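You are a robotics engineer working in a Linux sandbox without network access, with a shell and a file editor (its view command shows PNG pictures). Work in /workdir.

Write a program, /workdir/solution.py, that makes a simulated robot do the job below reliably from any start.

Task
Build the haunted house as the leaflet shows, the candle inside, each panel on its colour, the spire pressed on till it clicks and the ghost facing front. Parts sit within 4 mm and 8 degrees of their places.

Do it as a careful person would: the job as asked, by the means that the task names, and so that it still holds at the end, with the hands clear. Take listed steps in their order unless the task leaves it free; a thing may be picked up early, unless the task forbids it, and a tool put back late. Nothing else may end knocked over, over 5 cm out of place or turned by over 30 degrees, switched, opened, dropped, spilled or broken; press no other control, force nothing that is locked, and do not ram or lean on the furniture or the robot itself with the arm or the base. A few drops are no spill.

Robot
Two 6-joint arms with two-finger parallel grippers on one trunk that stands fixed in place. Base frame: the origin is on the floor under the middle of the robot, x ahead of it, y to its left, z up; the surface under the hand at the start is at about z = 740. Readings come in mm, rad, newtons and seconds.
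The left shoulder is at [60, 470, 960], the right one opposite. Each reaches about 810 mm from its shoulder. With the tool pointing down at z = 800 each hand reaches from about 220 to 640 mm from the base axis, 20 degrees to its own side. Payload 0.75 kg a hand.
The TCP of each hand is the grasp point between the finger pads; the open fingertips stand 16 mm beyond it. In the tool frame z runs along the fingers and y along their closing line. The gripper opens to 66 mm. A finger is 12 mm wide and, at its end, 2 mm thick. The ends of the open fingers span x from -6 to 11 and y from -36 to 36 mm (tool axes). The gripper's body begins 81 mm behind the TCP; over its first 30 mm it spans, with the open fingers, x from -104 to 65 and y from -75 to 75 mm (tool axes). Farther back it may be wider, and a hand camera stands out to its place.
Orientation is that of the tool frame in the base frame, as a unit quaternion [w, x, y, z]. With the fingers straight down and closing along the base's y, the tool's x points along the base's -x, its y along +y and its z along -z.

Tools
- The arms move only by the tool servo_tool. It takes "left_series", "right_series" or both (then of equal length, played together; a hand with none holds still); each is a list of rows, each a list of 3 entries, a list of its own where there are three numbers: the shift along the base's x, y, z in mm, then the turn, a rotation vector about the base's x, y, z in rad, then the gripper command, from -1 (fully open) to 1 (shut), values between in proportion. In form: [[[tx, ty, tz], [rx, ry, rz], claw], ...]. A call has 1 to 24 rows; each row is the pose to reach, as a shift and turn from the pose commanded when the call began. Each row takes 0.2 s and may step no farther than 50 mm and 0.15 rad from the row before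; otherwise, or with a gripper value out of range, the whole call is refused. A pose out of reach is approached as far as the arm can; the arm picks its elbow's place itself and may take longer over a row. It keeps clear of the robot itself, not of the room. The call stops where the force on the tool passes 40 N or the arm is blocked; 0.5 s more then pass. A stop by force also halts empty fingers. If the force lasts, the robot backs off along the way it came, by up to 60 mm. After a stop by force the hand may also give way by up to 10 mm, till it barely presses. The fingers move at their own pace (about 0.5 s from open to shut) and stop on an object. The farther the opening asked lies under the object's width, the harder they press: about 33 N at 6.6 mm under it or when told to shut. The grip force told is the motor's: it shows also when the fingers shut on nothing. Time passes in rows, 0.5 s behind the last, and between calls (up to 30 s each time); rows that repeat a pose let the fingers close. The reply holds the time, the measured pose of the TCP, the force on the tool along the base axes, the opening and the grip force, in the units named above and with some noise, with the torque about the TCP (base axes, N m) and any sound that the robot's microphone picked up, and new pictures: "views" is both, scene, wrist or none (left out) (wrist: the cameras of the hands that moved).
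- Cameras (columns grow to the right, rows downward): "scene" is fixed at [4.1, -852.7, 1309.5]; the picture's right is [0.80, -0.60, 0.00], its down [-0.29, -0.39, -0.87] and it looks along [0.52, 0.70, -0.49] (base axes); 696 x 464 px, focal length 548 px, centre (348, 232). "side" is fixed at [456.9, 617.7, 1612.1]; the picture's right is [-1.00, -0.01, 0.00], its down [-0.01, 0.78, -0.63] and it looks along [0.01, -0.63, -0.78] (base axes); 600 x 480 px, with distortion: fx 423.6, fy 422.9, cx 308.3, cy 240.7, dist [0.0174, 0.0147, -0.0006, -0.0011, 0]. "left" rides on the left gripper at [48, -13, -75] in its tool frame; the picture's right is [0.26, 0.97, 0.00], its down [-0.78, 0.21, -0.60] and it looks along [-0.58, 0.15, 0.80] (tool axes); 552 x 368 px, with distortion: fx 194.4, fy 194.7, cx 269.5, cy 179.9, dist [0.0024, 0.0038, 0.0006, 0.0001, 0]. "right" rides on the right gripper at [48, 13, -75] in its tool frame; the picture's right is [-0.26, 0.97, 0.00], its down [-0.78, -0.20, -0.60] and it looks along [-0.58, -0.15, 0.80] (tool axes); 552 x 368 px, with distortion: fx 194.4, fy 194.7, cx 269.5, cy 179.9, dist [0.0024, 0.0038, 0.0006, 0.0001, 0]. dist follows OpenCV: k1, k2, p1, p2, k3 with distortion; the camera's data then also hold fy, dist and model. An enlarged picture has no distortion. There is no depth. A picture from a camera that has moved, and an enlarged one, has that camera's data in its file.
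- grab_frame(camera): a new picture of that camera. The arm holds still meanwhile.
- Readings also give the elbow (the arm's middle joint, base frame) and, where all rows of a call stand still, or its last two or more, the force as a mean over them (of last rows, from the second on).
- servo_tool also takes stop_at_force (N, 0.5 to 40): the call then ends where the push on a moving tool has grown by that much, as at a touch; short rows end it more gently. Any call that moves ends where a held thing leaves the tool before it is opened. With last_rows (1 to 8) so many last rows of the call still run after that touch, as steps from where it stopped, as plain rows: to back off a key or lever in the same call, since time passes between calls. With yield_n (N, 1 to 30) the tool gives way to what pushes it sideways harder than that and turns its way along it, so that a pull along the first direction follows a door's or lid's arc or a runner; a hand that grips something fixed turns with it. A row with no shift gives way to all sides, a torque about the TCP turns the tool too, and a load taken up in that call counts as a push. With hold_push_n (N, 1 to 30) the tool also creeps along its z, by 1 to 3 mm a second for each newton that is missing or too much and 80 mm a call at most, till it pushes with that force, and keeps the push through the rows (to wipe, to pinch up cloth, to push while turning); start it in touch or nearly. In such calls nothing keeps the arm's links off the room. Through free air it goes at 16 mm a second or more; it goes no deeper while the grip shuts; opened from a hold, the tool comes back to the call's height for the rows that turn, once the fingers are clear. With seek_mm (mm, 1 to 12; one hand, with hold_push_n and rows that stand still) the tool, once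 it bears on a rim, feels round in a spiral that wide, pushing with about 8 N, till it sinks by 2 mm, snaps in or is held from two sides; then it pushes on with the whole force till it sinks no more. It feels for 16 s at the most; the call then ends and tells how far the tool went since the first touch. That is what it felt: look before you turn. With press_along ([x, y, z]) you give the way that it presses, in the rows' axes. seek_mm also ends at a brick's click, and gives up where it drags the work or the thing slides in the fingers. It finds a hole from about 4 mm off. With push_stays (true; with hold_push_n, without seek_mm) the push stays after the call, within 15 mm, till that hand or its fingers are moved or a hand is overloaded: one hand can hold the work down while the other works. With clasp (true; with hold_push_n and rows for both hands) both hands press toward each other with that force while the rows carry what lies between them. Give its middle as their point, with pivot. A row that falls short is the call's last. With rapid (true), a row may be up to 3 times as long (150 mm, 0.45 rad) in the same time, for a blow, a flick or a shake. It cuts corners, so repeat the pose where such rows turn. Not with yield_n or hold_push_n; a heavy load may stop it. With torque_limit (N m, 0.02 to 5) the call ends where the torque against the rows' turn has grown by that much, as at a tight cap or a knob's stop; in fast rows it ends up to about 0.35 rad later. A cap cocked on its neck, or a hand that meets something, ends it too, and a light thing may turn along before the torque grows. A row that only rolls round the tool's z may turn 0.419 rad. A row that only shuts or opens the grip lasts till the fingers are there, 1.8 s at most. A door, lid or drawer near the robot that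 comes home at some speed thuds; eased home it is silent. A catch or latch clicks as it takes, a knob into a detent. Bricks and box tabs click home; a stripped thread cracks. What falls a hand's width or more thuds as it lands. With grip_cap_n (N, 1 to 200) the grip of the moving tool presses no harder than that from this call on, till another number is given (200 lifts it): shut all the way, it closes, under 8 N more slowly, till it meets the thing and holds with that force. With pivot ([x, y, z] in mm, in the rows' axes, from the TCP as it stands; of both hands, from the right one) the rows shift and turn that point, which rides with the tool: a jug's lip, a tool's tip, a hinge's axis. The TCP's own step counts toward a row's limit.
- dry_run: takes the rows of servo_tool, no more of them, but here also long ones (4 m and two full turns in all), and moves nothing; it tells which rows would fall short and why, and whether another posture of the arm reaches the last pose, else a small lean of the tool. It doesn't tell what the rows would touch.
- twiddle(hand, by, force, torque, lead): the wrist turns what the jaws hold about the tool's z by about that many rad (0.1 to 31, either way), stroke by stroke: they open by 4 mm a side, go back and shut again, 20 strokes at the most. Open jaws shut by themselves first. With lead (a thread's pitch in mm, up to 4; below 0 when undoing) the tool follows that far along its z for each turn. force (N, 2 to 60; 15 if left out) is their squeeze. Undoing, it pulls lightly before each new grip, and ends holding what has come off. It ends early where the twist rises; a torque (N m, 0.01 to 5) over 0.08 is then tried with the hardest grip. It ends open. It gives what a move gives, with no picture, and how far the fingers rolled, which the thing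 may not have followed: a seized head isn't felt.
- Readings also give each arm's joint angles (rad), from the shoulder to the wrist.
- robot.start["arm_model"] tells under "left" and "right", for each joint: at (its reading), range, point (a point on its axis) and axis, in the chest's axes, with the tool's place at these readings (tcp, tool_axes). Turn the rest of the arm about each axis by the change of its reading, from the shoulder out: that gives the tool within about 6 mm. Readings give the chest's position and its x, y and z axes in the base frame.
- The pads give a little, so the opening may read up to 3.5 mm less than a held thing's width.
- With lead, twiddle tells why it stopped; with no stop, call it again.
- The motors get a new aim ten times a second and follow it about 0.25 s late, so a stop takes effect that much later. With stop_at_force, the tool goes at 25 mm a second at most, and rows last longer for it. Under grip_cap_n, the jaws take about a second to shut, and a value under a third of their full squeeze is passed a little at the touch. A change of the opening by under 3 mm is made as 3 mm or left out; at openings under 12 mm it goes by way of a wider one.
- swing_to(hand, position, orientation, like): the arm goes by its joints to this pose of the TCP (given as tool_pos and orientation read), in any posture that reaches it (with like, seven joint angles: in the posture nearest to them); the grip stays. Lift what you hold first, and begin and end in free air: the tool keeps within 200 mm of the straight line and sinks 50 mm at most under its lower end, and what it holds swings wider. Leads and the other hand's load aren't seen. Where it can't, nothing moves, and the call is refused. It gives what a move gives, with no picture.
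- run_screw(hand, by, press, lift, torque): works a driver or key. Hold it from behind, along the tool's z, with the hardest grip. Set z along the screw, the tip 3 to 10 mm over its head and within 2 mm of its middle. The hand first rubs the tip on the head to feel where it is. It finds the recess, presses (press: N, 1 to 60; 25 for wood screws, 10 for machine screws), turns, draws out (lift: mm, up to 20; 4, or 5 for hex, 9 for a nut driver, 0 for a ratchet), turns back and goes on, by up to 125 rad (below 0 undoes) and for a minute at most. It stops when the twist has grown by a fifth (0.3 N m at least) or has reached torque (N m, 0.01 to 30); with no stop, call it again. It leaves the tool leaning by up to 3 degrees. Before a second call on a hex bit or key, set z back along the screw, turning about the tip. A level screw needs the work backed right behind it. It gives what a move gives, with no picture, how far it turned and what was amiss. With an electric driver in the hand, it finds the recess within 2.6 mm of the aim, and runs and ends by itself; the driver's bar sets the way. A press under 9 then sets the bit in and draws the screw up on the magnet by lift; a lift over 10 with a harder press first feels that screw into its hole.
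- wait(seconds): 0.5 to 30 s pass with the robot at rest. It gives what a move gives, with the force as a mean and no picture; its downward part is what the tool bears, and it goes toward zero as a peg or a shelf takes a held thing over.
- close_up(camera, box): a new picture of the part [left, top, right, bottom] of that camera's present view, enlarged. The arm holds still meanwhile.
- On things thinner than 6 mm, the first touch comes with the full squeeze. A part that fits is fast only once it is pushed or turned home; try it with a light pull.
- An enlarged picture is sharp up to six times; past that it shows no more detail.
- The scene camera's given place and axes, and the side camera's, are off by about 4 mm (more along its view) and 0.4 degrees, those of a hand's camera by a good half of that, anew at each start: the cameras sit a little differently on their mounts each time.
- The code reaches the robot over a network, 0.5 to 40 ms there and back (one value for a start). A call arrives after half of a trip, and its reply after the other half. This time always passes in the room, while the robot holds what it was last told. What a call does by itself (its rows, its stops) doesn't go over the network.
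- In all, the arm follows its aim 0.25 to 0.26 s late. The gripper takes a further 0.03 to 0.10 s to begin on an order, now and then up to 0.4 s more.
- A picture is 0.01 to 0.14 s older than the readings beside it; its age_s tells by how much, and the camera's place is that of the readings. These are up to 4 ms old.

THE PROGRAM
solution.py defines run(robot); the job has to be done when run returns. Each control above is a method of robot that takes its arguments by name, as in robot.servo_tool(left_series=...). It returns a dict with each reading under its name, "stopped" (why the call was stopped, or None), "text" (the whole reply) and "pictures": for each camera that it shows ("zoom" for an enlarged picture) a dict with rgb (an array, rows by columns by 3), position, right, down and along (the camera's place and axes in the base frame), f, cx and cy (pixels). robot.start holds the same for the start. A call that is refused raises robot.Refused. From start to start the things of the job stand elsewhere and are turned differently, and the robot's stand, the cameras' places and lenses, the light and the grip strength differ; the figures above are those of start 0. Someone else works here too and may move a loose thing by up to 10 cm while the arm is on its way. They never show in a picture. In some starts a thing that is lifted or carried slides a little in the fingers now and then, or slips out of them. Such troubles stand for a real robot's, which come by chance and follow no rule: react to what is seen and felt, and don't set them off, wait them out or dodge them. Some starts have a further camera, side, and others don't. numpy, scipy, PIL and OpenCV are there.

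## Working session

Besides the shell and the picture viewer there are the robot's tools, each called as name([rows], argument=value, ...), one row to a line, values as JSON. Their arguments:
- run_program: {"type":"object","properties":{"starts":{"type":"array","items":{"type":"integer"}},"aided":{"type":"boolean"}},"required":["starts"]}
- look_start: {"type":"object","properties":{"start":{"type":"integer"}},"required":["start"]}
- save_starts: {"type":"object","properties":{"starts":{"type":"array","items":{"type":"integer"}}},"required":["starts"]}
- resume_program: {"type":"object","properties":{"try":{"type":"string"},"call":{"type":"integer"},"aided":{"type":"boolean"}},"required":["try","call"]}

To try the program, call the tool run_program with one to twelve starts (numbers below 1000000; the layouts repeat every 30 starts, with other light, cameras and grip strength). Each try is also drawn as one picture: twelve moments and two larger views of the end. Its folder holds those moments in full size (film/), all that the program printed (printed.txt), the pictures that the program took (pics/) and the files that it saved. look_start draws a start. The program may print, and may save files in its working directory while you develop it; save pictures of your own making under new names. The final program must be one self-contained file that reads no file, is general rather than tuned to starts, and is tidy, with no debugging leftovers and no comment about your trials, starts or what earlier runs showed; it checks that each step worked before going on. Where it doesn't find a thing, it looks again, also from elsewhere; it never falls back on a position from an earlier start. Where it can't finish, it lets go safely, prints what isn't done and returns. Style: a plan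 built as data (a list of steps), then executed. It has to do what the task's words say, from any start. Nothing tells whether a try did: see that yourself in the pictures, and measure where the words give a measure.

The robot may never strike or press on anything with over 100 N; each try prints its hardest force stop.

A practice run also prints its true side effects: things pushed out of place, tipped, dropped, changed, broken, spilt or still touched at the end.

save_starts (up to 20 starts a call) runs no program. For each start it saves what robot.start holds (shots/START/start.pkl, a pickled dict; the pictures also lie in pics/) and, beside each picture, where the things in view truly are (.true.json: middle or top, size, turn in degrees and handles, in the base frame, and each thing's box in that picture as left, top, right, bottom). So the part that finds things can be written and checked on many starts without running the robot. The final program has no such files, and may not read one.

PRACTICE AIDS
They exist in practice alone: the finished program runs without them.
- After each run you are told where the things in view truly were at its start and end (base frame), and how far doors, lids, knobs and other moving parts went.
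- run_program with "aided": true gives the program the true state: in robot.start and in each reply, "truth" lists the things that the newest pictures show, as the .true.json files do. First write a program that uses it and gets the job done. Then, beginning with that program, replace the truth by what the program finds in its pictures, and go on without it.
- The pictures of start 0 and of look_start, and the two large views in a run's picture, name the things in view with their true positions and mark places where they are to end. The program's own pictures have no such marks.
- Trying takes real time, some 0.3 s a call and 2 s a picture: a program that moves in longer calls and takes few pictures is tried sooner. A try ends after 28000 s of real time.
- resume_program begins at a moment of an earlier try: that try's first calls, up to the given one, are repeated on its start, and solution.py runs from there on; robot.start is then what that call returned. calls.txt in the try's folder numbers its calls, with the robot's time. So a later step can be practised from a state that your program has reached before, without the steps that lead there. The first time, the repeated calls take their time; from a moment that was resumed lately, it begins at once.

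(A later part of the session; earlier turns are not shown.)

```bash
cd /workdir && sed -n 318,340p src/c_world.py; cat src/e_scene.py src/f_move.py
```

```text
            self.moved(reply)
            if self.stopped:
                return False
        return True

    def follow(self, path, free=True, push=np.zeros(3), rest=1):
        """Leads the joints through these readings, each one ahead by its friction and by a push."""
        lag = self.lag()
        if not self.in_step:
            band = self.band(self.q)
            lag = np.clip(lag, band[0], band[1]) if free else lag
            self.command = self.chain.forward(self.q - lag)
        path = np.array([self.q] + list(path))
        ways, commands = np.zeros(6), []
        for k in range(1, len(path)):
            ahead = path[min(k + 2, len(path) - 1)] - path[k - 1]
            ways = np.where(np.abs(ahead) > 6e-4, np.sign(ahead), ways)
            band = self.band(path[k])
            wanted = np.where(ways > 0, band[0], np.where(ways < 0, band[1], np.clip(lag, band[0], band[1])))
            if k == 1 and np.abs(wanted - lag).max() > 8e-3:
                commands.append(self.chain.forward(path[0] - lag - 0.9 * (wanted - lag)))
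            lag = wanted
            give = self.chain.jacobian(path[k], self.chain.forward(path[k])[:3, 3])[:3].T @ push / 1e3 / self.STIFFNESS


# ---------------------------------------------------------------- the scene

class Space:
    """Obstacles: some posed models, a floor, the robot's stand and the leaflet leaning back behind the things."""

    def __init__(self, posed, floor=TABLE_Z, back=np.inf):
        self.points = np.concatenate([np.zeros((0, 3))] + [apply(T, model.cloud) for T, model in posed]).T
        self.broad = [(inverse(T), solid) for T, model in posed for solid in model.solids if solid.radius > 60]
        self.floor, self.back = floor, back

    def leeway(self, poses, model):
        """How far a model in these poses keeps from the floor, the leaflet and the robot's stand and shoulders."""
        x, y, z = (poses[..., k, :3] @ model.corners.T + poses[..., k, 3:] for k in range(3))
        rooms = [z - self.floor, self.back - x + 0.52 * (z - TABLE_Z), np.maximum(x - 180, z - 865),
                 np.maximum(np.hypot(x - 60, np.abs(y) - 470) - 85, z - 1005), x - 60 + 1000 * (model is FOREARM)]
        return np.min(rooms, axis=0).min(-1)

    def clearance(self, body, enough=15.0):
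        """How far these posed models keep from the obstacles; at most enough."""
        least = enough
        for T, model in body:
            corners = apply(T, model.corners)
            low, high = corners.min(0), corners.max(0)
            least = min(least, self.leeway(T, model))
            near = ((self.points > low[:, None] - least) & (self.points < high[:, None] + least)).all(0)
            if near.any():
                near = T[:3, :3].T @ (self.points[:, near] - T[:3, 3:])
                for solid in model.solids:
                    close = (np.abs(near - solid.middle[:, None]) < solid.half[:, None] + least).all(0)
                    if close.any():
                        least = min(least, solid.distance(near[:, close].T).min())
                for view, solid in self.broad:
                    least = min(least, solid.distance(apply(view, corners)).min())
            if least < 0:
                break
        return least


TABLE_X, TABLE_Y = (185, 740), (-680, 680)
FIT_NOISE = spread(0.15, 0.15, 0.06, 0.06)
IN_RACK = spread(0.7, 0.4, 1.5, 2)


class Scene:
    """The arms and the things, and looking at them."""

    def __init__(self, robot):
        self.robot, self.belief = robot, Belief()
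        self.arms = [Arm(robot, self.belief, side) for side in ('left', 'right')]
        self.things = {name: Thing(self.belief, name, model) for name, model in kit().items()}
        self.floor, self.front, self.back = TABLE_Z + 145, TABLE_X[0], np.inf
        for rack, parts in RACKED.items():
            for name, place in parts.items():
                self.things[name].put(self.things[rack], pose(place), IN_RACK)

    def other(self, arm):
        return self.arms[arm is self.arms[0]]

    def present(self, but=()):
        return [thing for thing in self.things.values() if thing.found and thing not in but]

    def family(self, thing):
        """The thing and all that rides on it."""
        children = [child for child in self.things.values() if child.placed and child.holder is thing]
        return [thing] + [member for child in children for member in self.family(child)]

    def parts(self, thing):
        """The models of a thing's family, posed in its frame."""
        frame = inverse(thing.pose)
        return [(frame @ member.pose, member.model) for member in self.family(thing)]

    def space(self, but=(), more=()):
        """The obstacles that stand still."""
        standing = [(thing.pose, thing.model) for thing in self.present(but) if thing.holder not in self.arms]
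        return Space(standing + list(more), self.floor, self.back)

    def scenery(self, viewer, but=()):
        other = self.other(viewer)
        return ([(thing, thing.pose, thing.model) for thing in self.present(but)] + [(other, *limb) for limb in other.body(other.q)]
                + [(viewer, viewer.pose, fingers_model(round(viewer.opening)))])

    def picture(self, arm, points=None):
        """A picture of this hand's camera, enlarged on these points up to some three pixels a millimetre."""
        lens = arm.lens
        size = np.array(lens['rgb'].shape[1::-1])
        low, high = np.zeros(2), size
        if points is not None:
            seen = apply(inverse(arm.pose @ arm.eye), points)
            pixels = np.clip([lens['cx'], lens['cy']] + lens['f'] * seen[:, :2] / np.maximum(seen[:, 2:], 5), 0, size)
            least = max(1 / 6, lens['f'] / max(seen[:, 2].mean(), 5) / 3)
            extent = size * min(max(((np.ptp(pixels, axis=0) + 16) / size).max(), least), 1)
            low = np.clip((pixels.min(0) + pixels.max(0) - extent) / 2, 0, size - extent)
            high = low + extent
        box = [int(round(v)) for v in (*low, *high)]
        return Picture(arm, self.robot.close_up(camera=arm.side, box=box)['pictures']['zoom'])

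    def relation(self, picture, thing):
        """How the filter's errors move the thing against the camera, in its own frame."""
        return adjoint(inverse(thing.pose)) @ (thing.jacobian() - picture.arm.jacobian(of_camera=True))

    def fit(self, picture, thing, laden=False):
        """Fits a thing, alone or with all that rides on it, within what is believed."""
        H, count = self.relation(picture, thing), None if laden else 1
        cover = H @ self.belief.cover @ H.T + np.diag(4 * FIT_NOISE ** 2)
        return picture.fit(self.parts(thing)[:count], thing.pose, cover, self.scenery(picture.arm, self.family(thing)[:count]))

    def take(self, picture, thing, fit):
        """Takes a fit into the filter. A model's size is a little off, which tells most along the view."""
        points = fit.edges.points[fit.good]
        middle, size = points.mean(0), max(4 * points.std(0).max(), 10)
        ray = middle - (inverse(thing.pose) @ picture.pose)[:3, 3]
        noise = np.diag(FIT_NOISE ** 2 + np.r_[0, 0, 0, [(0.4 / size) ** 2] * 3])
        noise[:3, :3] += np.outer(ray, ray) * (0.3 / size) ** 2
        shift = adjoint(pose(middle))
        self.belief.correct(self.relation(picture, thing), fit.twist, fit.information,
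                            shift @ noise @ shift.T * (1 + 10 * max(0.95 - fit.share, 0)) ** 2)

    def measure(self, picture, thing, strict=False):
        """Fits a thing in a picture and, if it fits where it is believed to be, takes the result in."""
        fit = self.fit(picture, thing)
        if fit.sound and fit.surprise < 30 and fit.share > 0.8 * strict:
            self.take(picture, thing, fit)
            return True
        return False


# ---------------------------------------------------------------- getting about

LEVERS = np.array([560.0, 560.0, 460.0, 330.0, 330.0, 330.0])


def joint_line(start, goal, step):
    count = int(norm((goal - start) * LEVERS) / step) + 1
    return list(np.linspace(start, goal, count + 1)[1:])


def lift(q):
    """A change of the joints that raises the hand."""
    return np.array([0, -1, 0.35, 0, 0.4 * np.cos(q[3]), 0])


@functools.lru_cache(None)
def views():
    """Ways to look at a point: each line of sight, and the tool's axes for a dozen ways to hold the camera on it."""
    angles = np.array(list(itertools.product(range(0, 360, 15), (10, 22, 35, 48, 62, 76)))) * DEG
    sights = np.array([tool_axes(heading, np.pi / 2 - slope) for heading, slope in angles])
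    holds = np.array([rot_z(roll) @ rot_y(pitch) @ rot_x(aside)
                      for roll in (-0.7, 0, 0.7) for pitch, aside in ((0.08, 0), (0.26, 0), (0.17, -0.45), (0.17, 0.45))])
    return sights[:, :, 2], sights[:, None] @ holds


class Mover:
    """Takes the arms through free air, and finds places to look from."""

    def __init__(self, scene):
        self.scene = scene
        self.random = np.random.default_rng(2)

    def laden(self, arm, q):
        """The arm's posed models, with what it holds."""
        body = arm.body(q)
        return body + [(body[0][0] @ arm.held.local, arm.held.model)] if arm.held else body

    def space_for(self, arm, more=()):
        other = self.scene.other(arm)
        return self.scene.space(more=self.laden(other, other.q) + list(more))

    def way(self, arm, goal, margin=22.0):
        """Readings that lead to the goal without touching anything, closer together near obstacles; or None."""
        space, ends = self.space_for(arm), (arm.q, goal)
        room = [space.clearance(self.laden(arm, q), margin) for q in ends]
        if room[1] < 1:
            return None

        @functools.lru_cache(None)
        def free(a, b):
            for q in joint_line(np.array(a), np.array(b), 20)[::-1]:
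                needed = min([margin] + [r - 1 + 0.14 * max(norm((q - end) * LEVERS) - 30, 0) for r, end in zip(room, ends)])
                if space.clearance(self.laden(arm, q), needed) < needed:
                    return False
            return True

        def leaving(q):
            """Ways out of an end: as it is, lifted, or out along a line and then somewhere."""
            T = arm.pose_at(q)
            for height in (0, 0.12, 0.25, 0.45):
                yield [q, arm.chain.within(q + height * lift(q))]
            for scatter in np.linspace(0.03, 0.35, 24):
                shift = 70 * unit(UP - self.random.random() * T[:3, 2] + 0.6 * self.random.normal(size=3))
                out = arm.chain.within(arm.posture(pose(shift) @ T))
                yield [q, out, arm.chain.within(out + self.random.uniform(0, 2 * scatter) * lift(q) + scatter * self.random.normal(size=6))]

        def legs(route):
            return [(tuple(a), tuple(b)) for a, b in zip(route, route[1:]) if norm(b - a) > 1e-4]

        routes = [first + last[::-1] for first, last in itertools.product(*map(leaving, ends))]
        crossings = 0
        for route in sorted(routes, key=lambda route: np.linalg.norm(np.diff(route, axis=0) * LEVERS, axis=1).sum()):
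            if all(free(*leg) for leg in legs(route[:2]) + legs(route[-2:])) and crossings < 150:
                crossings += 1
                if all(free(*leg) for leg in sorted(legs(route), key=lambda leg: norm(np.subtract(*leg) * LEVERS))):
                    path = [q for leg in legs(route) for q in joint_line(*map(np.array, leg), 21)]
                    return [q for k, q in enumerate(path, 1 - len(path)) if k % 2 == 0 or space.clearance(self.laden(arm, q), 30) < 30]
        return None

    def travel(self, arm, goal, alone=False):
        """Goes to these readings; the other arm makes way if it has to and may."""
        for _ in range(3):
            path = self.way(arm, goal)
            if path is None and not alone:
                self.park(self.scene.other(arm))
                path = self.way(arm, goal)
            if path is None:
                raise Trouble(f'the {arm.side} arm finds no free way')
            if not path or arm.follow(path):
                if not arm.in_step:
                    arm.get_in_step()
                return
        raise Trouble(f'the {arm.side} arm was stopped on its way')

    def park(self, arm):
        home = pose((330, arm.flank * 430, 1080), tool_axes(0, 0.15))
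        self.travel(arm, arm.posture(home), alone=True)

    def make_way(self, arm, postures):
        """Parks the other arm if it is near this arm's coming postures."""
        other = self.scene.other(arm)
        space = Space(self.laden(other, other.q))
        if any(space.clearance(arm.body(q), 60) < 60 for q in postures):
            self.park(other)

    def vantage(self, arm, points, distance, slope=40, bias=None, unlike=(), obstacles=(), through=()):
        """Readings from which the hand's camera sees these points well, or None.

        It prefers to look down by the slope (degrees), along lines with a low bias, from postures unlike the given
        ones. It keeps clear of further obstacles, and the things named in through do not count as hiding the points.
        """
        sights, axes = views()
        reaches = distance * np.array([0.7, 1.0, 1.35, 1.8])
        eyes = points.mean(0) - sights[:, None] * reaches[:, None]
        poses = np.tile(np.eye(4), (*eyes.shape[:2], axes.shape[1], 1, 1))
        poses[..., :3, :3] = axes[:, None]
        poses[..., :3, 3] = eyes[:, :, None] - (axes @ arm.eye[:3, 3])[:, None]
        q = arm.chain.angles(poses)
        cost = 0.6 * arm.strain(poses) + 1.5 * np.abs(np.log(reaches / distance))[:, None]
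        cost += ((np.arcsin(-sights[:, 2]) / DEG - slope) / 30)[:, None, None] ** 2
        cost += np.linalg.norm((q - arm.q) * LEVERS, axis=-1) / 2500
        if bias:
            cost += bias(sights)[:, None, None]
        for posture in unlike:
            cost += 3 * np.exp(-((q - posture) ** 2 @ [6, 6, 3, 1, 1.5, 1]))
        space = self.space_for(arm, obstacles)
        open_ = np.isfinite(cost)
        cost[open_] += np.where(space.leeway(poses[open_], hand_model(round(arm.opening))) > 35, 0, np.inf)
        cameras = poses[open_] @ arm.eye
        seen = (points - cameras[:, None, :3, 3]) @ cameras[:, :3, :3]
        u, v = (seen[..., :2] / np.maximum(seen[..., 2:], 1)).transpose(2, 0, 1)
        cost[open_] += 4 * ((np.abs(u) > 1.3) | (v < -0.85) | (v > -0.2)).mean(1)
        scenery = [entry for entry in self.scene.scenery(arm, through) if entry[0] is not arm]
        scenery += [(None, T, model) for T, model in obstacles]
        traced = set()
        for _ in range(400):
            best = np.unravel_index(cost.argmin(), cost.shape)
            if not np.isfinite(cost[best]):
                return None
            if best[:2] in traced:
                posture = arm.posture(poses[best])
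                if space.clearance(self.laden(arm, posture), 35) >= 35:
                    return posture
                cost[best] = np.inf
            else:
                traced.add(best[:2])
                rays = points - eyes[best[:2]]
                cost[best[:2]] += 6 * (cast(eyes[best[:2]], unit(rays), scenery)[0] < np.linalg.norm(rays, axis=1) - 4).mean()
        return None

    def watch(self, arm, points, distance, **wishes):
        """Goes to a vantage; False if there is none to be reached."""
        posture = self.vantage(arm, points, distance, **wishes)
        if posture is None or self.way(arm, posture) is None:
            return False
        self.travel(arm, posture, alone=True)
        return True
```

```bash
cd /workdir && cat src/g_find.py
```

```text
# ---------------------------------------------------------------- finding

def light_and_tint(colours):
    light = colours.mean(-1)
    return light, colours - light[..., None]


class Template:
    """How some parts, taken as one body, look from all round: spots on them with their colours, and a halo."""

    INNER, HALO = 90, 36
    WAYS = np.array([tool_axes(2.39996 * k, np.arccos(1 - (k + 0.5) / 60)) for k in range(120)])

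    def __init__(self, parts):
        self.parts, self.model = parts, parts[0][1]
        corners = np.concatenate([apply(T, model.corners) for T, model in parts])
        self.middle = (corners.min(0) + corners.max(0)) / 2
        self.radius = np.linalg.norm(corners - self.middle, axis=1).max()
        solids = [solid for _, model in parts for solid in model.solids]
        self.colours, numbers = np.unique([solid.colour for solid in solids], axis=0, return_inverse=True)
        self.numbers = dict(zip(map(id, solids), numbers.ravel()))

    @functools.lru_cache(None)
    def seen_along(self, way):
        axes, random = self.WAYS[way], np.random.default_rng(0)
        rim = 6 + 0.1 * self.radius
        ticks, pitch = np.linspace(-1, 1, 48, retstep=True)
        plane = np.stack(np.meshgrid(ticks, ticks), -1).reshape(-1, 2) @ axes[:, :2].T * (self.radius + 1.5 * rim)
        eye, aloft = -500 * axes[:, 2], pose(5000 * UP - self.middle)
        rays = unit(plane - eye)
        depth, solids, _, _ = cast(eye + 5000 * UP, rays, [(None, aloft @ T, model) for T, model in self.parts])
        hits = np.flatnonzero(solids)
        numbers = np.array([self.numbers[solid] for solid in solids[hits]])
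        chosen = np.resize(np.argsort(random.exponential(size=len(hits)) * np.sqrt(np.bincount(numbers)[numbers])), self.INNER)
        away = cv2.distanceTransform((solids == 0).reshape(48, 48).astype(np.uint8), cv2.DIST_L2, 3).ravel()
        halo = np.argsort(np.abs(away * pitch * (self.radius + 1.5 * rim) - rim) + 3 * random.random(len(away)))[:self.HALO]
        return self.middle + np.r_[eye + (rays * depth[:, None])[hits[chosen]], plane[halo]], numbers[chosen]

    def spots(self, views):
        """For each view of the body its spots, then its halo, and the numbers of the spots' colours."""
        sights = np.einsum('ni,nij->nj', views[:, :3, :3] @ self.middle + views[:, :3, 3], views[:, :3, :3])
        ways, which = np.unique((sights @ self.WAYS[:, :, 2].T).argmax(1), return_inverse=True)
        return [np.array(column)[which] for column in zip(*map(self.seen_along, ways))]


class Palette:
    """A picture's colours, balanced on the table, for searching things in it."""

    def __init__(self, picture, camera, scenery):
        self.picture, self.camera, self.maps = picture, camera, {}
        width, height = picture.size
        grid = np.stack(np.meshgrid(np.arange(1.5, width + 2, 4), np.arange(1.5, height + 2, 4)), -1)
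        rays = picture.rays(grid.reshape(-1, 2)) @ camera[:3, :3].T
        depth, solids, _, _ = cast(camera[:3, 3], rays, scenery)
        spots = camera[:3, 3] + rays * depth[:, None]
        self.depth = cv2.erode(np.where(solids, depth, 1e4).reshape(grid.shape[:2]), np.ones((2, 2)))
        colours = cv2.GaussianBlur(picture.log, (0, 0), 0.8) - log_colour(TABLE).astype(np.float32)
        bare = (solids == 0) & (spots[:, 0] > 260) & (spots[:, 0] < 640) & (np.abs(spots[:, 1]) < 560)
        light, tint = light_and_tint(sample(cv2.blur(colours, (3, 3)), grid).reshape(-1, 3)[thinned(bare, 900)])
        if len(light) > 100:
            likely = (light > np.percentile(light, 85) - 0.35) * np.exp(-(tint ** 2).sum(1) / 0.15 ** 2)
            kin = (np.linalg.norm(tint[:, None] - tint, axis=-1) < 0.02) * likely
            table = kin[kin.sum(1).argmax()] > 0
            picture.arm.balance = np.median(light[table]) + np.median(tint[table], axis=0)
        light, self.tint = light_and_tint(colours - picture.arm.balance.astype(np.float32))
        off_tint = (self.tint ** 2).sum(-1)
        table = np.exp(-0.5 * (off_tint / 0.025 ** 2 + (light / 0.3) ** 2))
        self.light = light - cv2.GaussianBlur(light * table, (0, 0), 22) / (cv2.GaussianBlur(table, (0, 0), 22) + 0.005)
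        self.no_table = 1 - np.exp(-0.5 * (off_tint / 0.04 ** 2 + (self.light / np.where(self.light > 0, 0.11, 0.4)) ** 2))

    def likeness(self, colour):
        """For each pixel, from 0 to 1, how well it shows this colour."""
        if tuple(colour) not in self.maps:
            light, tint = light_and_tint(colour - log_colour(TABLE))
            off_tint = ((self.tint - tint) ** 2).sum(-1) / (0.045 + 0.25 * norm(tint)) ** 2
            off_light = ((self.light - light) / np.where(self.light > light, 0.3, 0.55)) ** 2
            self.maps[tuple(colour)] = (np.exp(-0.5 * (off_tint + off_light)) * self.no_table).astype(np.float32)
        return self.maps[tuple(colour)]

    def lookup(self, seen):
        """The rows and columns of points in the camera's frame, and how far behind them the known things lie."""
        pixels = np.rint(self.picture.pixels(seen.astype(np.float32)))
        inside = self.picture.holds(pixels, 0)
        columns, rows = np.moveaxis((pixels * inside[..., None]).astype(int), -1, 0)
        return rows, columns, inside * self.depth[rows // 4, columns // 4] - np.linalg.norm(seen, axis=-1)

    def scores(self, template, poses):
        """How well the template's colours show at each pose, and end at its outline."""
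        views = inverse(self.camera) @ poses
        points, numbers = template.spots(views)
        rows, columns, behind = self.lookup(points @ views[:, :3, :3].transpose(0, 2, 1) + views[:, None, :3, 3])
        maps, n = np.array([self.likeness(colour) for colour in template.colours]), template.INNER
        inner = ((behind[:, :n] > -8) * (maps[numbers, rows[:, :n], columns[:, :n]] - 0.15)).mean(1)
        halo = behind[:, n:] > 3000
        outer = ((halo * np.maximum(maps.max(0), 0.6 * self.no_table)[rows[:, n:], columns[:, n:]]).sum(1) + 1) / (halo.sum(1) + 2)
        return inner - outer * min(1.0, 45 / template.radius)

    def sightings(self, template, level=TABLE_Z, near=None, most=3):
        """The likeliest poses of a thing that rests at this level, anywhere or near a point, with their scores."""
        model = template.model
        step, random = max(5.0, model.radius / 9), np.random.default_rng(3)
        places = np.stack(np.meshgrid(np.arange(*TABLE_X, step), np.arange(*TABLE_Y, step), [level]), -1).reshape(-1, 3)
        if near is not None:
            places = places[np.linalg.norm(places[:, :2] - near[:2], axis=1) < 170]
        likeness = cv2.GaussianBlur(np.max([self.likeness(colour) for colour in template.colours], axis=0), (0, 0), 3)
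        trials = []
        for lean, rest in zip(model.leans, model.rests):
            rows, columns, behind = self.lookup(apply(inverse(self.camera), places + apply(rest, model.middle)))
            chosen = places[thinned((behind > -8) * likeness[rows, columns] > 0.12, 1500)]
            turns = 1 if lean else model.turns
            for yaw in np.arange(0, 360 / turns, 18) if turns else [0]:
                trials.append(flat_poses(chosen, np.full(len(chosen), yaw * DEG)) @ rest)
        trials = np.concatenate(trials)
        if not len(trials):
            return []
        scores = np.concatenate([self.scores(template, trials[k:k + 2000]) for k in range(0, len(trials), 2000)])
        found = []
        while len(found) < 2 * most and scores.max() > -0.15:
            T = trials[scores.argmax()]
            apart = np.linalg.norm(trials[:, :3, 3] - T[:3, 3], axis=1) / model.radius
            scores[apart + np.linalg.norm(trials[:, :3, :3] - T[:3, :3], axis=(1, 2)) / 2 < 0.9] = -1
            for size in (0.7, 0.4, 0.2, 0.1):
                noise = random.normal(size=(80, 3)) * size * (np.arange(80) > 0)[:, None]
                middle = apply(T, model.middle)
                nearby = flat_poses(middle + noise * [step, step, 0], noise[:, 2] * 15 * DEG) @ pose(-middle) @ T
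                rated = self.scores(template, nearby)
                T = nearby[rated.argmax()]
            found.append((rated.max(), T))
        return sorted(found, key=lambda entry: -entry[0])[:most]


def patch(middle, length, width):
    return np.array([(middle[0] + i * length, middle[1] + j * width, BOARD_Z) for i in (-1, 0, 1) for j in (-1, 0, 1)])


def landmarks(thing, T=None):
    """Some points of a thing, for judging how well it shows."""
    model = thing.model
    points = model.cloud[thinned(model.cloud[:, 2] >= min(0, model.high[2]) - 0.5, 24)]
    return apply(thing.pose if T is None else T, points)


def around(points, margin):
    return (points + margin * np.r_[np.eye(3), -np.eye(3)][:, None]).reshape(-1, 3)


def support(thing):
    """The thing on the table that this one rides on, or else itself."""
    return support(thing.holder) if isinstance(thing.holder, Thing) else thing


NUDGED = spread(0.8, 0.05, 0.02, 0.4)


class Finder:
    """Calibrates the arms on the base, and finds things and finds them again."""

    OVERVIEWS = [(400, 370), (560, 360), (380, 130), (580, 140), (470, 520), (320, 400)]

    def __init__(self, scene, mover):
        self.scene, self.mover = scene, mover
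        self.overviews, self.postures = [], {arm: [] for arm in scene.arms}

    def survey(self):
        scene = self.scene
        for arm in scene.arms:
            arm.get_in_step()
        for arm in scene.arms:
            self.mover.park(scene.other(arm))
            self.calibrate(arm)
            for x, y in self.OVERVIEWS[:3]:
                self.overview(arm, (x, y * arm.flank))
        for thing in scene.things.values():
            if not thing.found and thing.holder is None:
                self.search(thing)
        corners = np.concatenate([apply(thing.pose, thing.model.corners) for thing in scene.present()])
        scene.floor, scene.front, scene.back = TABLE_Z, corners[:, 0].min(), corners[:, 0].max() + 10
        self.overviews = []

    def calibrate(self, arm):
        """Looks at the base from six unlike postures, which tells how the joints truly stand."""
        base, seen = self.scene.things['base'], 0
        for distance, slope in [(480, 60), (330, 45), (330, 65), (380, 35), (300, 50), (330, 50)] * 2:
            points = landmarks(base) if base.found else patch((460, 0), 150, 150)
            if seen < 6 and self.look_from_elsewhere(arm, points, distance, slope=slope, through=[base]):
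                picture = self.scene.picture(arm, points + 0.3 * (points - points.mean(0)) if seen else None)
                seen += base.found and self.scene.measure(picture, base) or self.identify(picture, base)
        if seen < 4:
            raise Trouble(f'the {arm.side} camera does not find the base')

    def look_from_elsewhere(self, arm, points, distance, **wishes):
        there = self.mover.watch(arm, points, distance, unlike=self.postures[arm][-8:], **wishes)
        self.postures[arm].append(arm.q)
        return there

    def overview(self, arm, middle):
        if self.look_from_elsewhere(arm, patch(middle, 150, 220), 470, slope=60, through=self.scene.present()):
            picture = self.scene.picture(arm, patch(middle, 190, 270))
            hands = [entry for entry in self.scene.scenery(arm) if entry[0] in self.scene.arms]
            self.overviews.append((picture, picture.pose, hands))

    def viewer(self, point):
        """The empty hand that is best placed to look at a point."""
        return max(self.scene.arms, key=lambda arm: arm.flank * point[1] - 1000 * bool(arm.held))

    def sightings(self, palette, thing, near=None, most=3):
        """Where a thing may be by its colours: its scores, holders and poses."""
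        scene, family = self.scene, self.scene.family(thing)
        template, space = Template(scene.parts(thing)), Space([(t.pose, t.model) for t in scene.present(family)], 0)
        found = [(score, None, T) for score, T in palette.sightings(template, near=near, most=most + 2)
                 if space.clearance([(T, thing.model)], 0) > -7]
        rack = scene.things['post rack']
        if thing.name == 'ghost' and rack.found:
            T = rack.pose @ pose(SPARE_HOLE)
            found.append((palette.scores(template, T[None])[0] + 0.4, rack, T))
        return sorted((entry for entry in found if entry[0] > -0.05), key=lambda entry: -entry[0])[:most]

    def identify(self, picture, thing, near=None):
        """Finds a thing in a picture by its colours and then by its outline; True if it is there."""
        scene = self.scene
        palette = Palette(picture, picture.pose, scene.scenery(picture.arm, scene.family(thing)))
        before, fits = (thing.holder, thing.local, thing.placed), []
        for score, holder, T in self.sightings(palette, thing, near):
            local = T if holder is None else inverse(holder.pose) @ T
            thing.put(holder, local, spread(6, 0.5, 1, 7))
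            fit = scene.fit(picture, thing, laden=True)
            if fit.sound and fit.share > 0.6 and fit.surprise < 30:
                fits.append((fit.share + 0.5 * score, holder, local, fit))
        if not fits:
            thing.put(*before[:2], spread(2, 0.5, 1, 2))
            thing.placed = before[2]
            return False
        _, holder, local, fit = max(fits, key=lambda entry: entry[0])
        thing.put(holder, local, IN_RACK * 2 if holder else spread(60, 0.3, 0.2 + 2 * (local[2, 2] < 0.99), 30))
        scene.take(picture, thing, fit)
        self.measure(picture, thing)
        return True

    def search(self, thing, near=None):
        """Follows up the likeliest sightings in the overviews with a close look, and takes more of them when they run out."""
        scene, tried, hints, read = self.scene, [], [], 0
        thing.placed = False
        flanks = (1, -1) if near is None or near[1] > 0 else (-1, 1)
        places = [(x, y * flank) for x, y in self.OVERVIEWS[3:] + self.OVERVIEWS[:3] for flank in flanks]
        places = places if near is None else [near] * 3 + sorted(places, key=lambda place: norm(near[:2] - place))[:6]
        while True:
            for picture, camera, hands in self.overviews[read:]:
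                known = [(other, other.pose, other.model) for other in scene.present()]
                hints += self.sightings(Palette(picture, camera, hands + known), thing)
            read = len(self.overviews)
            hints = [hint for hint in hints if sum(norm(hint[2][:3, 3] - spot) < 45 for spot in tried) < 1 + (hint[0] > 0.3)]
            if hints and len(tried) < 4 + read:
                T = max(hints, key=lambda hint: hint[0])[2]
                tried.append(T[:3, 3])
                arm, points = self.viewer(T[:3, 3]), landmarks(thing, T)
                if self.look_from_elsewhere(arm, points, 200 + thing.model.radius, slope=45):
                    if self.identify(scene.picture(arm, around(points, 45)), thing, T[:3, 3]):
                        return True
            elif places:
                place = places.pop(0)
                self.overview(self.viewer(place), place)
            else:
                return False

    def find_again(self, thing):
        """Looks for a thing, and first for what it rides on, where it was last and then farther round."""
        if support(thing) is not thing and not self.find_again(support(thing)):
            return False
        place = apply(thing.pose, thing.model.middle)
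        arm = self.viewer(place)
        self.mover.park(self.scene.other(arm))
        for slope in (50, 35) if thing.placed else ():
            if self.look_from_elsewhere(arm, landmarks(thing), 220 + thing.model.radius, slope=slope):
                picture = self.scene.picture(arm, around(landmarks(thing), 100))
                if self.track(picture, thing, NUDGED if thing.holder is None else IN_RACK) or self.identify(picture, thing, place):
                    break
        else:
            self.overviews = []
            if not self.search(thing, place if place[2] > 0.5 * TABLE_Z else None):
                return False
        thing.missed = False
        return True

    def track(self, picture, thing, doubt, scales=(1, 4, 10)):
        """Measures a thing that may have shifted by about this much, or by a good deal more."""
        for scale in scales if doubt.any() else (1,):
            cover = self.scene.belief.cover.copy()
            thing.loosen(scale * doubt)
            if self.measure(picture, thing, strict=scale > 1):
                return True
            self.scene.belief.cover = cover
        return False

    def measure(self, picture, thing, strict=False):
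        """Measures a thing, and looks for the ghost's face while that is not known."""
        if not self.scene.measure(picture, thing, strict):
            return False
        if thing.name == 'ghost' and not thing.model.turns:
            self.find_face(picture, thing)
        return True

    def find_face(self, picture, ghost):
        """Tries the ghost's turns for one at which dark eyes and mouth show with white above and below."""
        yaws = np.arange(0, 360, 3) * DEG
        poses = ghost.pose @ flat_poses(np.zeros((len(yaws), 3)), yaws)
        spots = np.array([[apply(T, FACE + height * UP) for height in (0, -5, 5)] for T in poses])
        rays = spots - picture.pose[:3, 3]
        depth = cast(picture.pose[:3, 3], unit(rays).reshape(-1, 3), self.scene.scenery(picture.arm, [ghost]))[0]
        pixels = picture.pixels(apply(inverse(picture.pose), spots))
        shown = ((depth.reshape(rays.shape[:-1]) > np.linalg.norm(rays, axis=-1)) & picture.holds(pixels)).all(1)
        shown &= np.einsum('nij,kj,nki->nk', poses[:, :3, :3], unit(FACE * [1, 1, 0]), unit(rays[:, 0])) < -0.35
        light = sample(cv2.GaussianBlur(picture.log, (0, 0), 1.2), pixels).mean(-1)
        dark = np.clip(light[:, 1:].min(1) - light[:, 0], 0, 1.5)
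        best = (shown * (dark - 0.35)).sum(1).argmax()
        if (dark[best][shown[best]] > 0.45).sum() >= max(2, shown[best].sum()):
            ghost.model = ghost_model(True)
            ghost.put(ghost.holder, ghost.local @ flat_pose(0, 0, 0, yaws[best]), spread(1, 0.5, 1, 1))
            self.scene.belief.loosen(ghost.span, np.diag(spread(0, 0, 0, 4) ** 2))
            self.scene.measure(picture, ghost)
```

```bash
cd /workdir && cat src/h_route.py
```

```text
# ---------------------------------------------------------------- routes

STANDOFF, GAPE, LIFT, HOVER = 40.0, 14.0, 30.0, 22.0
BACKED = pose((0, 0, -STANDOFF))
ALOFT = pose((500, 0, 1500))
LAWN_SPOTS = [(105, 80), (105, 25), (55, -58), (0, -72), (-105, -35), (-108, 85)]
MEETINGS = np.array([pose(spot, rot_z(yaw * DEG) @ rot_y(pitch * DEG) @ rot_x(roll * DEG))
                     for spot in [(290, 0, 1000), (290, 0, 1060), (350, 0, 1110), (330, 110, 1060), (330, -110, 1060)]
                     for yaw in range(0, 360, 20) for pitch in range(-60, 61, 20) for roll in (-35, 0, 35)])


@dataclass
class Hold:
    """One arm's share in carrying a thing: its grasp, and the thing's poses where it takes it and lets go."""
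    arm: Arm
    grasp: Grasp
    start: np.ndarray
    end: np.ndarray


def open_hand(grasp):
    return hand_model(round(grasp.width + GAPE))


@functools.lru_cache(None)
def fitting_grasps(model):
    """The grasps at which the open hand keeps clear of the thing itself."""
    space = Space([(ALOFT, model)])
    return [grasp for grasp in model.grasps if space.clearance([(ALOFT @ grasp.pose, open_hand(grasp))], 3) > 2.5]


def crowding(room):
    return ((12 - room) / 6) ** 2 if room > 2.5 else np.inf


def effort(arm, stages):
    """The worst strain among tool poses that follow one another; inf where the wrist would flip between them."""
    q = arm.postures(stages)
    return np.where(np.abs(q - q[0]).max((0, -1)) < 1.2, arm.chain.strain(q).max(0), np.inf)


class Station:
    """Alike poses of a thing at one place, and what it costs to hold it there, by arm, pose and grasp."""

    def __init__(self, arms, grasps, poses, rise, space):
        self.arms, self.grasps, self.poses, self.space = arms, grasps, poses, space
        tools = poses[:, None] @ np.array([grasp.pose for grasp in grasps])
        self.stages = np.array([tools, raised(tools, rise), tools @ BACKED])
        self.strain = np.array([effort(arm, self.stages) for arm in arms])

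    def crowding(self, k, n, arm=None):
        room, grasp = 12.0, self.grasps[n]
        for T in self.stages[:, k, n]:
            if room > 2.5:
                room = self.space.clearance([(T, open_hand(grasp))] + ([arm.forearm_at(T)] if arm else []), room)
        return crowding(room)

    def cheapest(self):
        """For each arm and grasp the least cost, and the number of the pose that gives it."""
        costs, numbers = np.full(self.strain.shape[::2], np.inf), np.zeros(self.strain.shape[::2], int)
        for a, n in np.ndindex(costs.shape):
            for k in np.argsort(self.strain[a, :, n]):
                if self.strain[a, k, n] < costs[a, n]:
                    cost = self.strain[a, k, n] + self.crowding(k, n, self.arms[a])
                    if cost < costs[a, n]:
                        costs[a, n], numbers[a, n] = cost, k
        return costs, numbers

    def best(self, further, limit):
        """The cheapest way (arm, pose, grasp) to hold it here, given further costs for each arm and grasp."""
        costs, way = self.strain + further[:, None], None
        for a, k, n in zip(*np.unravel_index(np.argsort(costs, axis=None)[:80], costs.shape)):
            if costs[a, k, n] < limit:
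                cost = costs[a, k, n] + self.crowding(k, n, self.arms[a])
                if cost < limit:
                    limit, way = cost, (a, k, n)
        return (limit, way) if way else (np.inf, None)

    def after(self, moves):
        """Roughly the least cost for each arm and grasp, had the place and all round it made each of these moves."""
        costs = np.full((len(moves), *self.strain.shape[::2]), np.inf)
        for n in range(len(self.grasps)):
            crowd = np.array([self.crowding(k, n) for k in range(len(self.poses))])
            roomy = np.isfinite(crowd)
            if roomy.any():
                stages = moves[:, None] @ self.stages[:, None, roomy, n]
                costs[..., n] = np.array([effort(arm, stages) + crowd[roomy] for arm in self.arms]).min(-1).T
        return costs


class Router:
    """Chooses arms and grasps that take a thing to its place: directly, by setting it down or by the other hand."""

    def __init__(self, scene):
        self.scene = scene

    def free_spots(self, thing):
        """Poses in which a thing could stand on the lawn or on the table."""
        scene, base, foot = self.scene, self.scene.things['base'], -thing.model.low[2]
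        lawn = [base.pose @ pose((x, y, foot)) for x, y in LAWN_SPOTS]
        table = [pose((x, y, TABLE_Z + foot)) for x in np.arange(scene.front + 25, 600, 60) for y in range(-300, 301, 60)]
        found = []
        for spots, but, room in ((lawn, [base, thing], 10), (table, [thing], 30)):
            space = Space([(other.pose, other.model) for other in scene.present(but)], 0)
            found += [T for T in spots if space.clearance([(T, thing.model)], room) >= room]
        return found

    def route(self, thing, seats, shunned=(), direct=False):
        """The holds that take a thing to one of these poses, and their cost. It shuns holds that have failed."""
        arms, model = self.scene.arms, thing.model
        space, grasps = self.scene.space(but=[thing]), list(fitting_grasps(model))
        if thing.holder in arms:
            grasps.append(Grasp(inverse(thing.local), thing.holder.opening + 2, 0))
            starts, taking = [thing.pose], np.full((2, len(grasps)), np.inf)
            taking[arms.index(thing.holder), -1], first = 0, np.zeros(taking.shape, int)
        else:
            starts = model.alike(thing.pose)
            taking, first = Station(arms, grasps, starts, LIFT, space).cheapest()
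            for hold in shunned:
                taking[arms.index(hold.arm)] += [2 * (grasp is hold.grasp) for grasp in grasps]
        ends = np.concatenate([model.alike(seat) for seat in seats])
        giving, last = Station(arms, grasps, ends, model.entry + HOVER, space).cheapest()
        own = np.array([grasp.cost for grasp in grasps])
        a, n = np.unravel_index((taking + giving + own).argmin(), taking.shape)
        cost = (taking + giving + own)[a, n]
        holds = [Hold(arms[a], grasps[n], starts[first[a, n]], ends[last[a, n]])]
        taking, giving = taking + own + model.bother, giving + own
        if cost > taking.min() + giving.min() and not direct:
            relay = (self.via_stand if model.stands else self.via_air)(thing, grasps, taking, giving, cost, space)
            if relay:
                cost, (a, left, m), (b, taken, n) = relay
                holds = [Hold(arms[a], grasps[m], starts[first[a, m]], left), Hold(arms[b], grasps[n], taken, ends[last[b, n]])]
        return holds, cost

    def via_stand(self, thing, grasps, taking, giving, limit, space):
        """The cheapest way to set a thing down and to take it anew: its cost, and twice an arm, a pose and a grasp."""
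        model, relay = thing.model, None
        stations = [Station(self.scene.arms, grasps, model.alike(T @ flat_pose(0, 0, 0, yaw)), LIFT, space)
                    for T in self.free_spots(thing) for yaw in np.arange(0, 360, 40 if model.turns else 360) * DEG]
        least = np.array([[(station.strain + further[:, None]).min() for further in (taking, giving)] for station in stations])
        for k in np.argsort(least.sum(1)) if stations else ():
            if least[k].sum() >= limit:
                break
            station = stations[k]
            cost, one = station.best(taking, limit - least[k, 1] - 0.2)
            more, two = station.best(giving, limit - cost) if one else (0, None)
            if two:
                limit = cost + more
                relay = (limit, *((a, station.poses[j], n) for a, j, n in (one, two)))
        return relay

    def via_air(self, thing, grasps, taking, giving, limit, space):
        """The same for passing it from one hand to the other."""
        arms, model, relay, tried = self.scene.arms, thing.model, None, 0
        costs, places = taking[:, :, None] + giving[::-1, None], MEETINGS @ pose(-model.middle)
        hand_round = functools.lru_cache(None)(lambda m: Space([(ALOFT @ grasps[m].pose, open_hand(grasps[m]))]))
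        for a, m, n in zip(*np.unravel_index(np.argsort(costs, axis=None), costs.shape)):
            if costs[a, m, n] + 0.3 >= limit or tried > 20:
                break
            for turn in model.alike(np.eye(4)):
                tools = grasps[m].pose, turn @ grasps[n].pose
                if tools[0][:3, 2] @ tools[1][:3, 2] > 0.8 or norm(apply(tools[0], PAD) - apply(tools[1], PAD)) < 20:
                    continue
                cost = costs[a, m, n] + crowding(hand_round(m).clearance([(ALOFT @ tools[1], open_hand(grasps[n]))], 16) - 4)
                if cost >= limit:
                    continue
                tried += 1
                pair = (arms[a], arms[1 - a])
                strain = sum(effort(arm, np.array([places @ tool, places @ tool @ BACKED @ BACKED])) for arm, tool in zip(pair, tools))
                for k in np.argsort(strain)[:30]:
                    if cost + strain[k] < limit:
                        one, two = ([(places[k] @ tool, hand_model(30)), arm.forearm_at(places[k] @ tool)] for arm, tool in zip(pair, tools))
                        if min(space.clearance(one + two + [(places[k], model)], 30), Space(one).clearance(two[1:], 30),
                               Space(two).clearance(one[1:], 30)) >= 30:
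                            limit = cost + strain[k]
                            relay = (limit, (a, places[k], m), (1 - a, places[k] @ turn, n))
        return relay

    def prospects(self, jobs, host, moves):
        """Roughly what the jobs (a part, its seat on the base) would cost after each of these moves of a host."""
        scene, base = self.scene, self.scene.things['base']
        built, gone, total = [(thing.pose, thing.model) for thing in scene.family(base)], scene.family(base), 0
        for thing, seat in jobs:
            model, grasps, still = thing.model, fitting_grasps(thing.model), np.eye(4)[None]
            gone.append(thing)
            if host is base or thing.holder is host:
                own = np.array([grasp.cost for grasp in grasps])
                source = Station(scene.arms, grasps, model.alike(thing.pose), LIFT, scene.space(but=gone))
                target = Station(scene.arms, grasps, model.alike(base.pose @ seat), model.entry + HOVER, Space(built))
                taking, giving = source.after(still if host is base else moves) + own, target.after(moves if host is base else still)
                ends = np.minimum([taking.min((1, 2)) + 0 * moves[:, 0, 0], giving.min((1, 2)) + 0 * moves[:, 0, 0]], 20)
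                total = total + np.minimum((taking + giving).min((1, 2)), ends.sum(0) + model.bother) ** 1.5
            built.append((base.pose @ seat, model))
        return total

    def best_tow(self, jobs, host, handle, home, leash, but=()):
        """The move of a host, towed straight by a part on it, that eases the jobs most; it stays within a leash of its home."""
        scene, T = self.scene, host.pose
        board, grip = Model(host.model.solids[:1]), handle.pose[:3, 3]
        space = Space([(thing.pose, thing.model) for thing in scene.present(scene.family(host) + list(but))], 0)
        room = min(space.clearance([(T, board)], 9), 9) - 1

        def towed(shift):
            turn = np.cross(grip - apply(T, board.middle), shift)[2] / (1.1 * board.radius ** 2)
            return flat_pose(*(grip + shift), turn) @ pose(-grip)

        ticks = np.linspace(-leash, leash, 25)
        shifts = [np.zeros(3)] + [shift for shift in np.array([(x, y, 0) for x in ticks for y in ticks])
                                  if norm((towed(shift) @ T - home)[:2, 3]) < leash and (towed(shift) @ T)[0, 3] > scene.front + 80
                                  and all(space.clearance([(towed(share * shift) @ T, board)], room) >= room for share in (1, 0.7, 0.35))]
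        moves = np.array([towed(shift) for shift in shifts])
        overhang = np.maximum(scene.front - (moves[:, 0] @ T @ np.c_[board.corners, np.ones(8)].T).min(1), 0)
        costs = self.prospects(jobs, host, moves) + (overhang / 20) ** 2 + np.linalg.norm(shifts, axis=1) / 25
        costs[0] -= 6
        return moves[costs.argmin()], costs[0] - costs.min()

    def tow_hold(self, host, handle, move):
        """The hold on a part that tows its host through a move, or through as much of it as can be done."""
        scene, grasps, family = self.scene, fitting_grasps(handle.model), self.scene.family(host)
        for share in (1, 0.65, 0.35):
            part = between(host.pose, move @ host.pose, share) @ inverse(host.pose)
            ends = [Station(scene.arms, grasps, pose((M @ handle.pose - handle.pose)[:3, 3]) @ handle.model.alike(handle.pose), 0,
                            scene.space(family, [(M @ thing.pose, thing.model) for thing in family if thing is not handle]))
                    for M in (np.eye(4), part)]
            costs, best = ends[0].strain + ends[1].strain + [grasp.cost for grasp in grasps], (np.inf, None)
            for a, k, n in zip(*np.unravel_index(np.argsort(costs, axis=None), costs.shape)):
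                if costs[a, k, n] < best[0]:
                    cost = costs[a, k, n] + sum(end.crowding(k, n, scene.arms[a]) for end in ends)
                    if cost < best[0]:
                        best = cost, Hold(scene.arms[a], grasps[n], ends[0].poses[k], ends[1].poses[k])
            if best[1]:
                return best[1], part
        raise Trouble(f'no hand can slide the {host.name}')

    def spots_to_wait(self, thing, seats, move, swept):
        """The free spots from which a thing is best taken to its seat later, when the base has made a move."""
        scene, base, model = self.scene, self.scene.things['base'], thing.model
        earlier, grasps = list(seats)[:list(seats).index(thing)], fitting_grasps(model)
        house = [(move @ base.pose, base.model)] + [(move @ base.pose @ seats[part], part.model) for part in earlier]
        space, rated = scene.space([base, thing] + earlier, house), []
        giving = Station(scene.arms, grasps, model.alike(move @ base.pose @ seats[thing]), model.entry + HOVER, space).cheapest()[0]
        for T in self.free_spots(thing):
            on_lawn = T[2, 3] > BOARD_Z
            if on_lawn or swept.clearance([(T, model)], 20) >= 20:
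                station = Station(scene.arms, grasps, model.alike(move @ T if on_lawn else T), LIFT, space)
                further = np.minimum(giving - giving.min() if np.isfinite(giving.min()) else 0 * giving, model.bother + 3)
                rated.append((station.best(further, 20)[0], T))
        return [T for _, T in sorted(rated, key=lambda entry: entry[0])[:10]]
```

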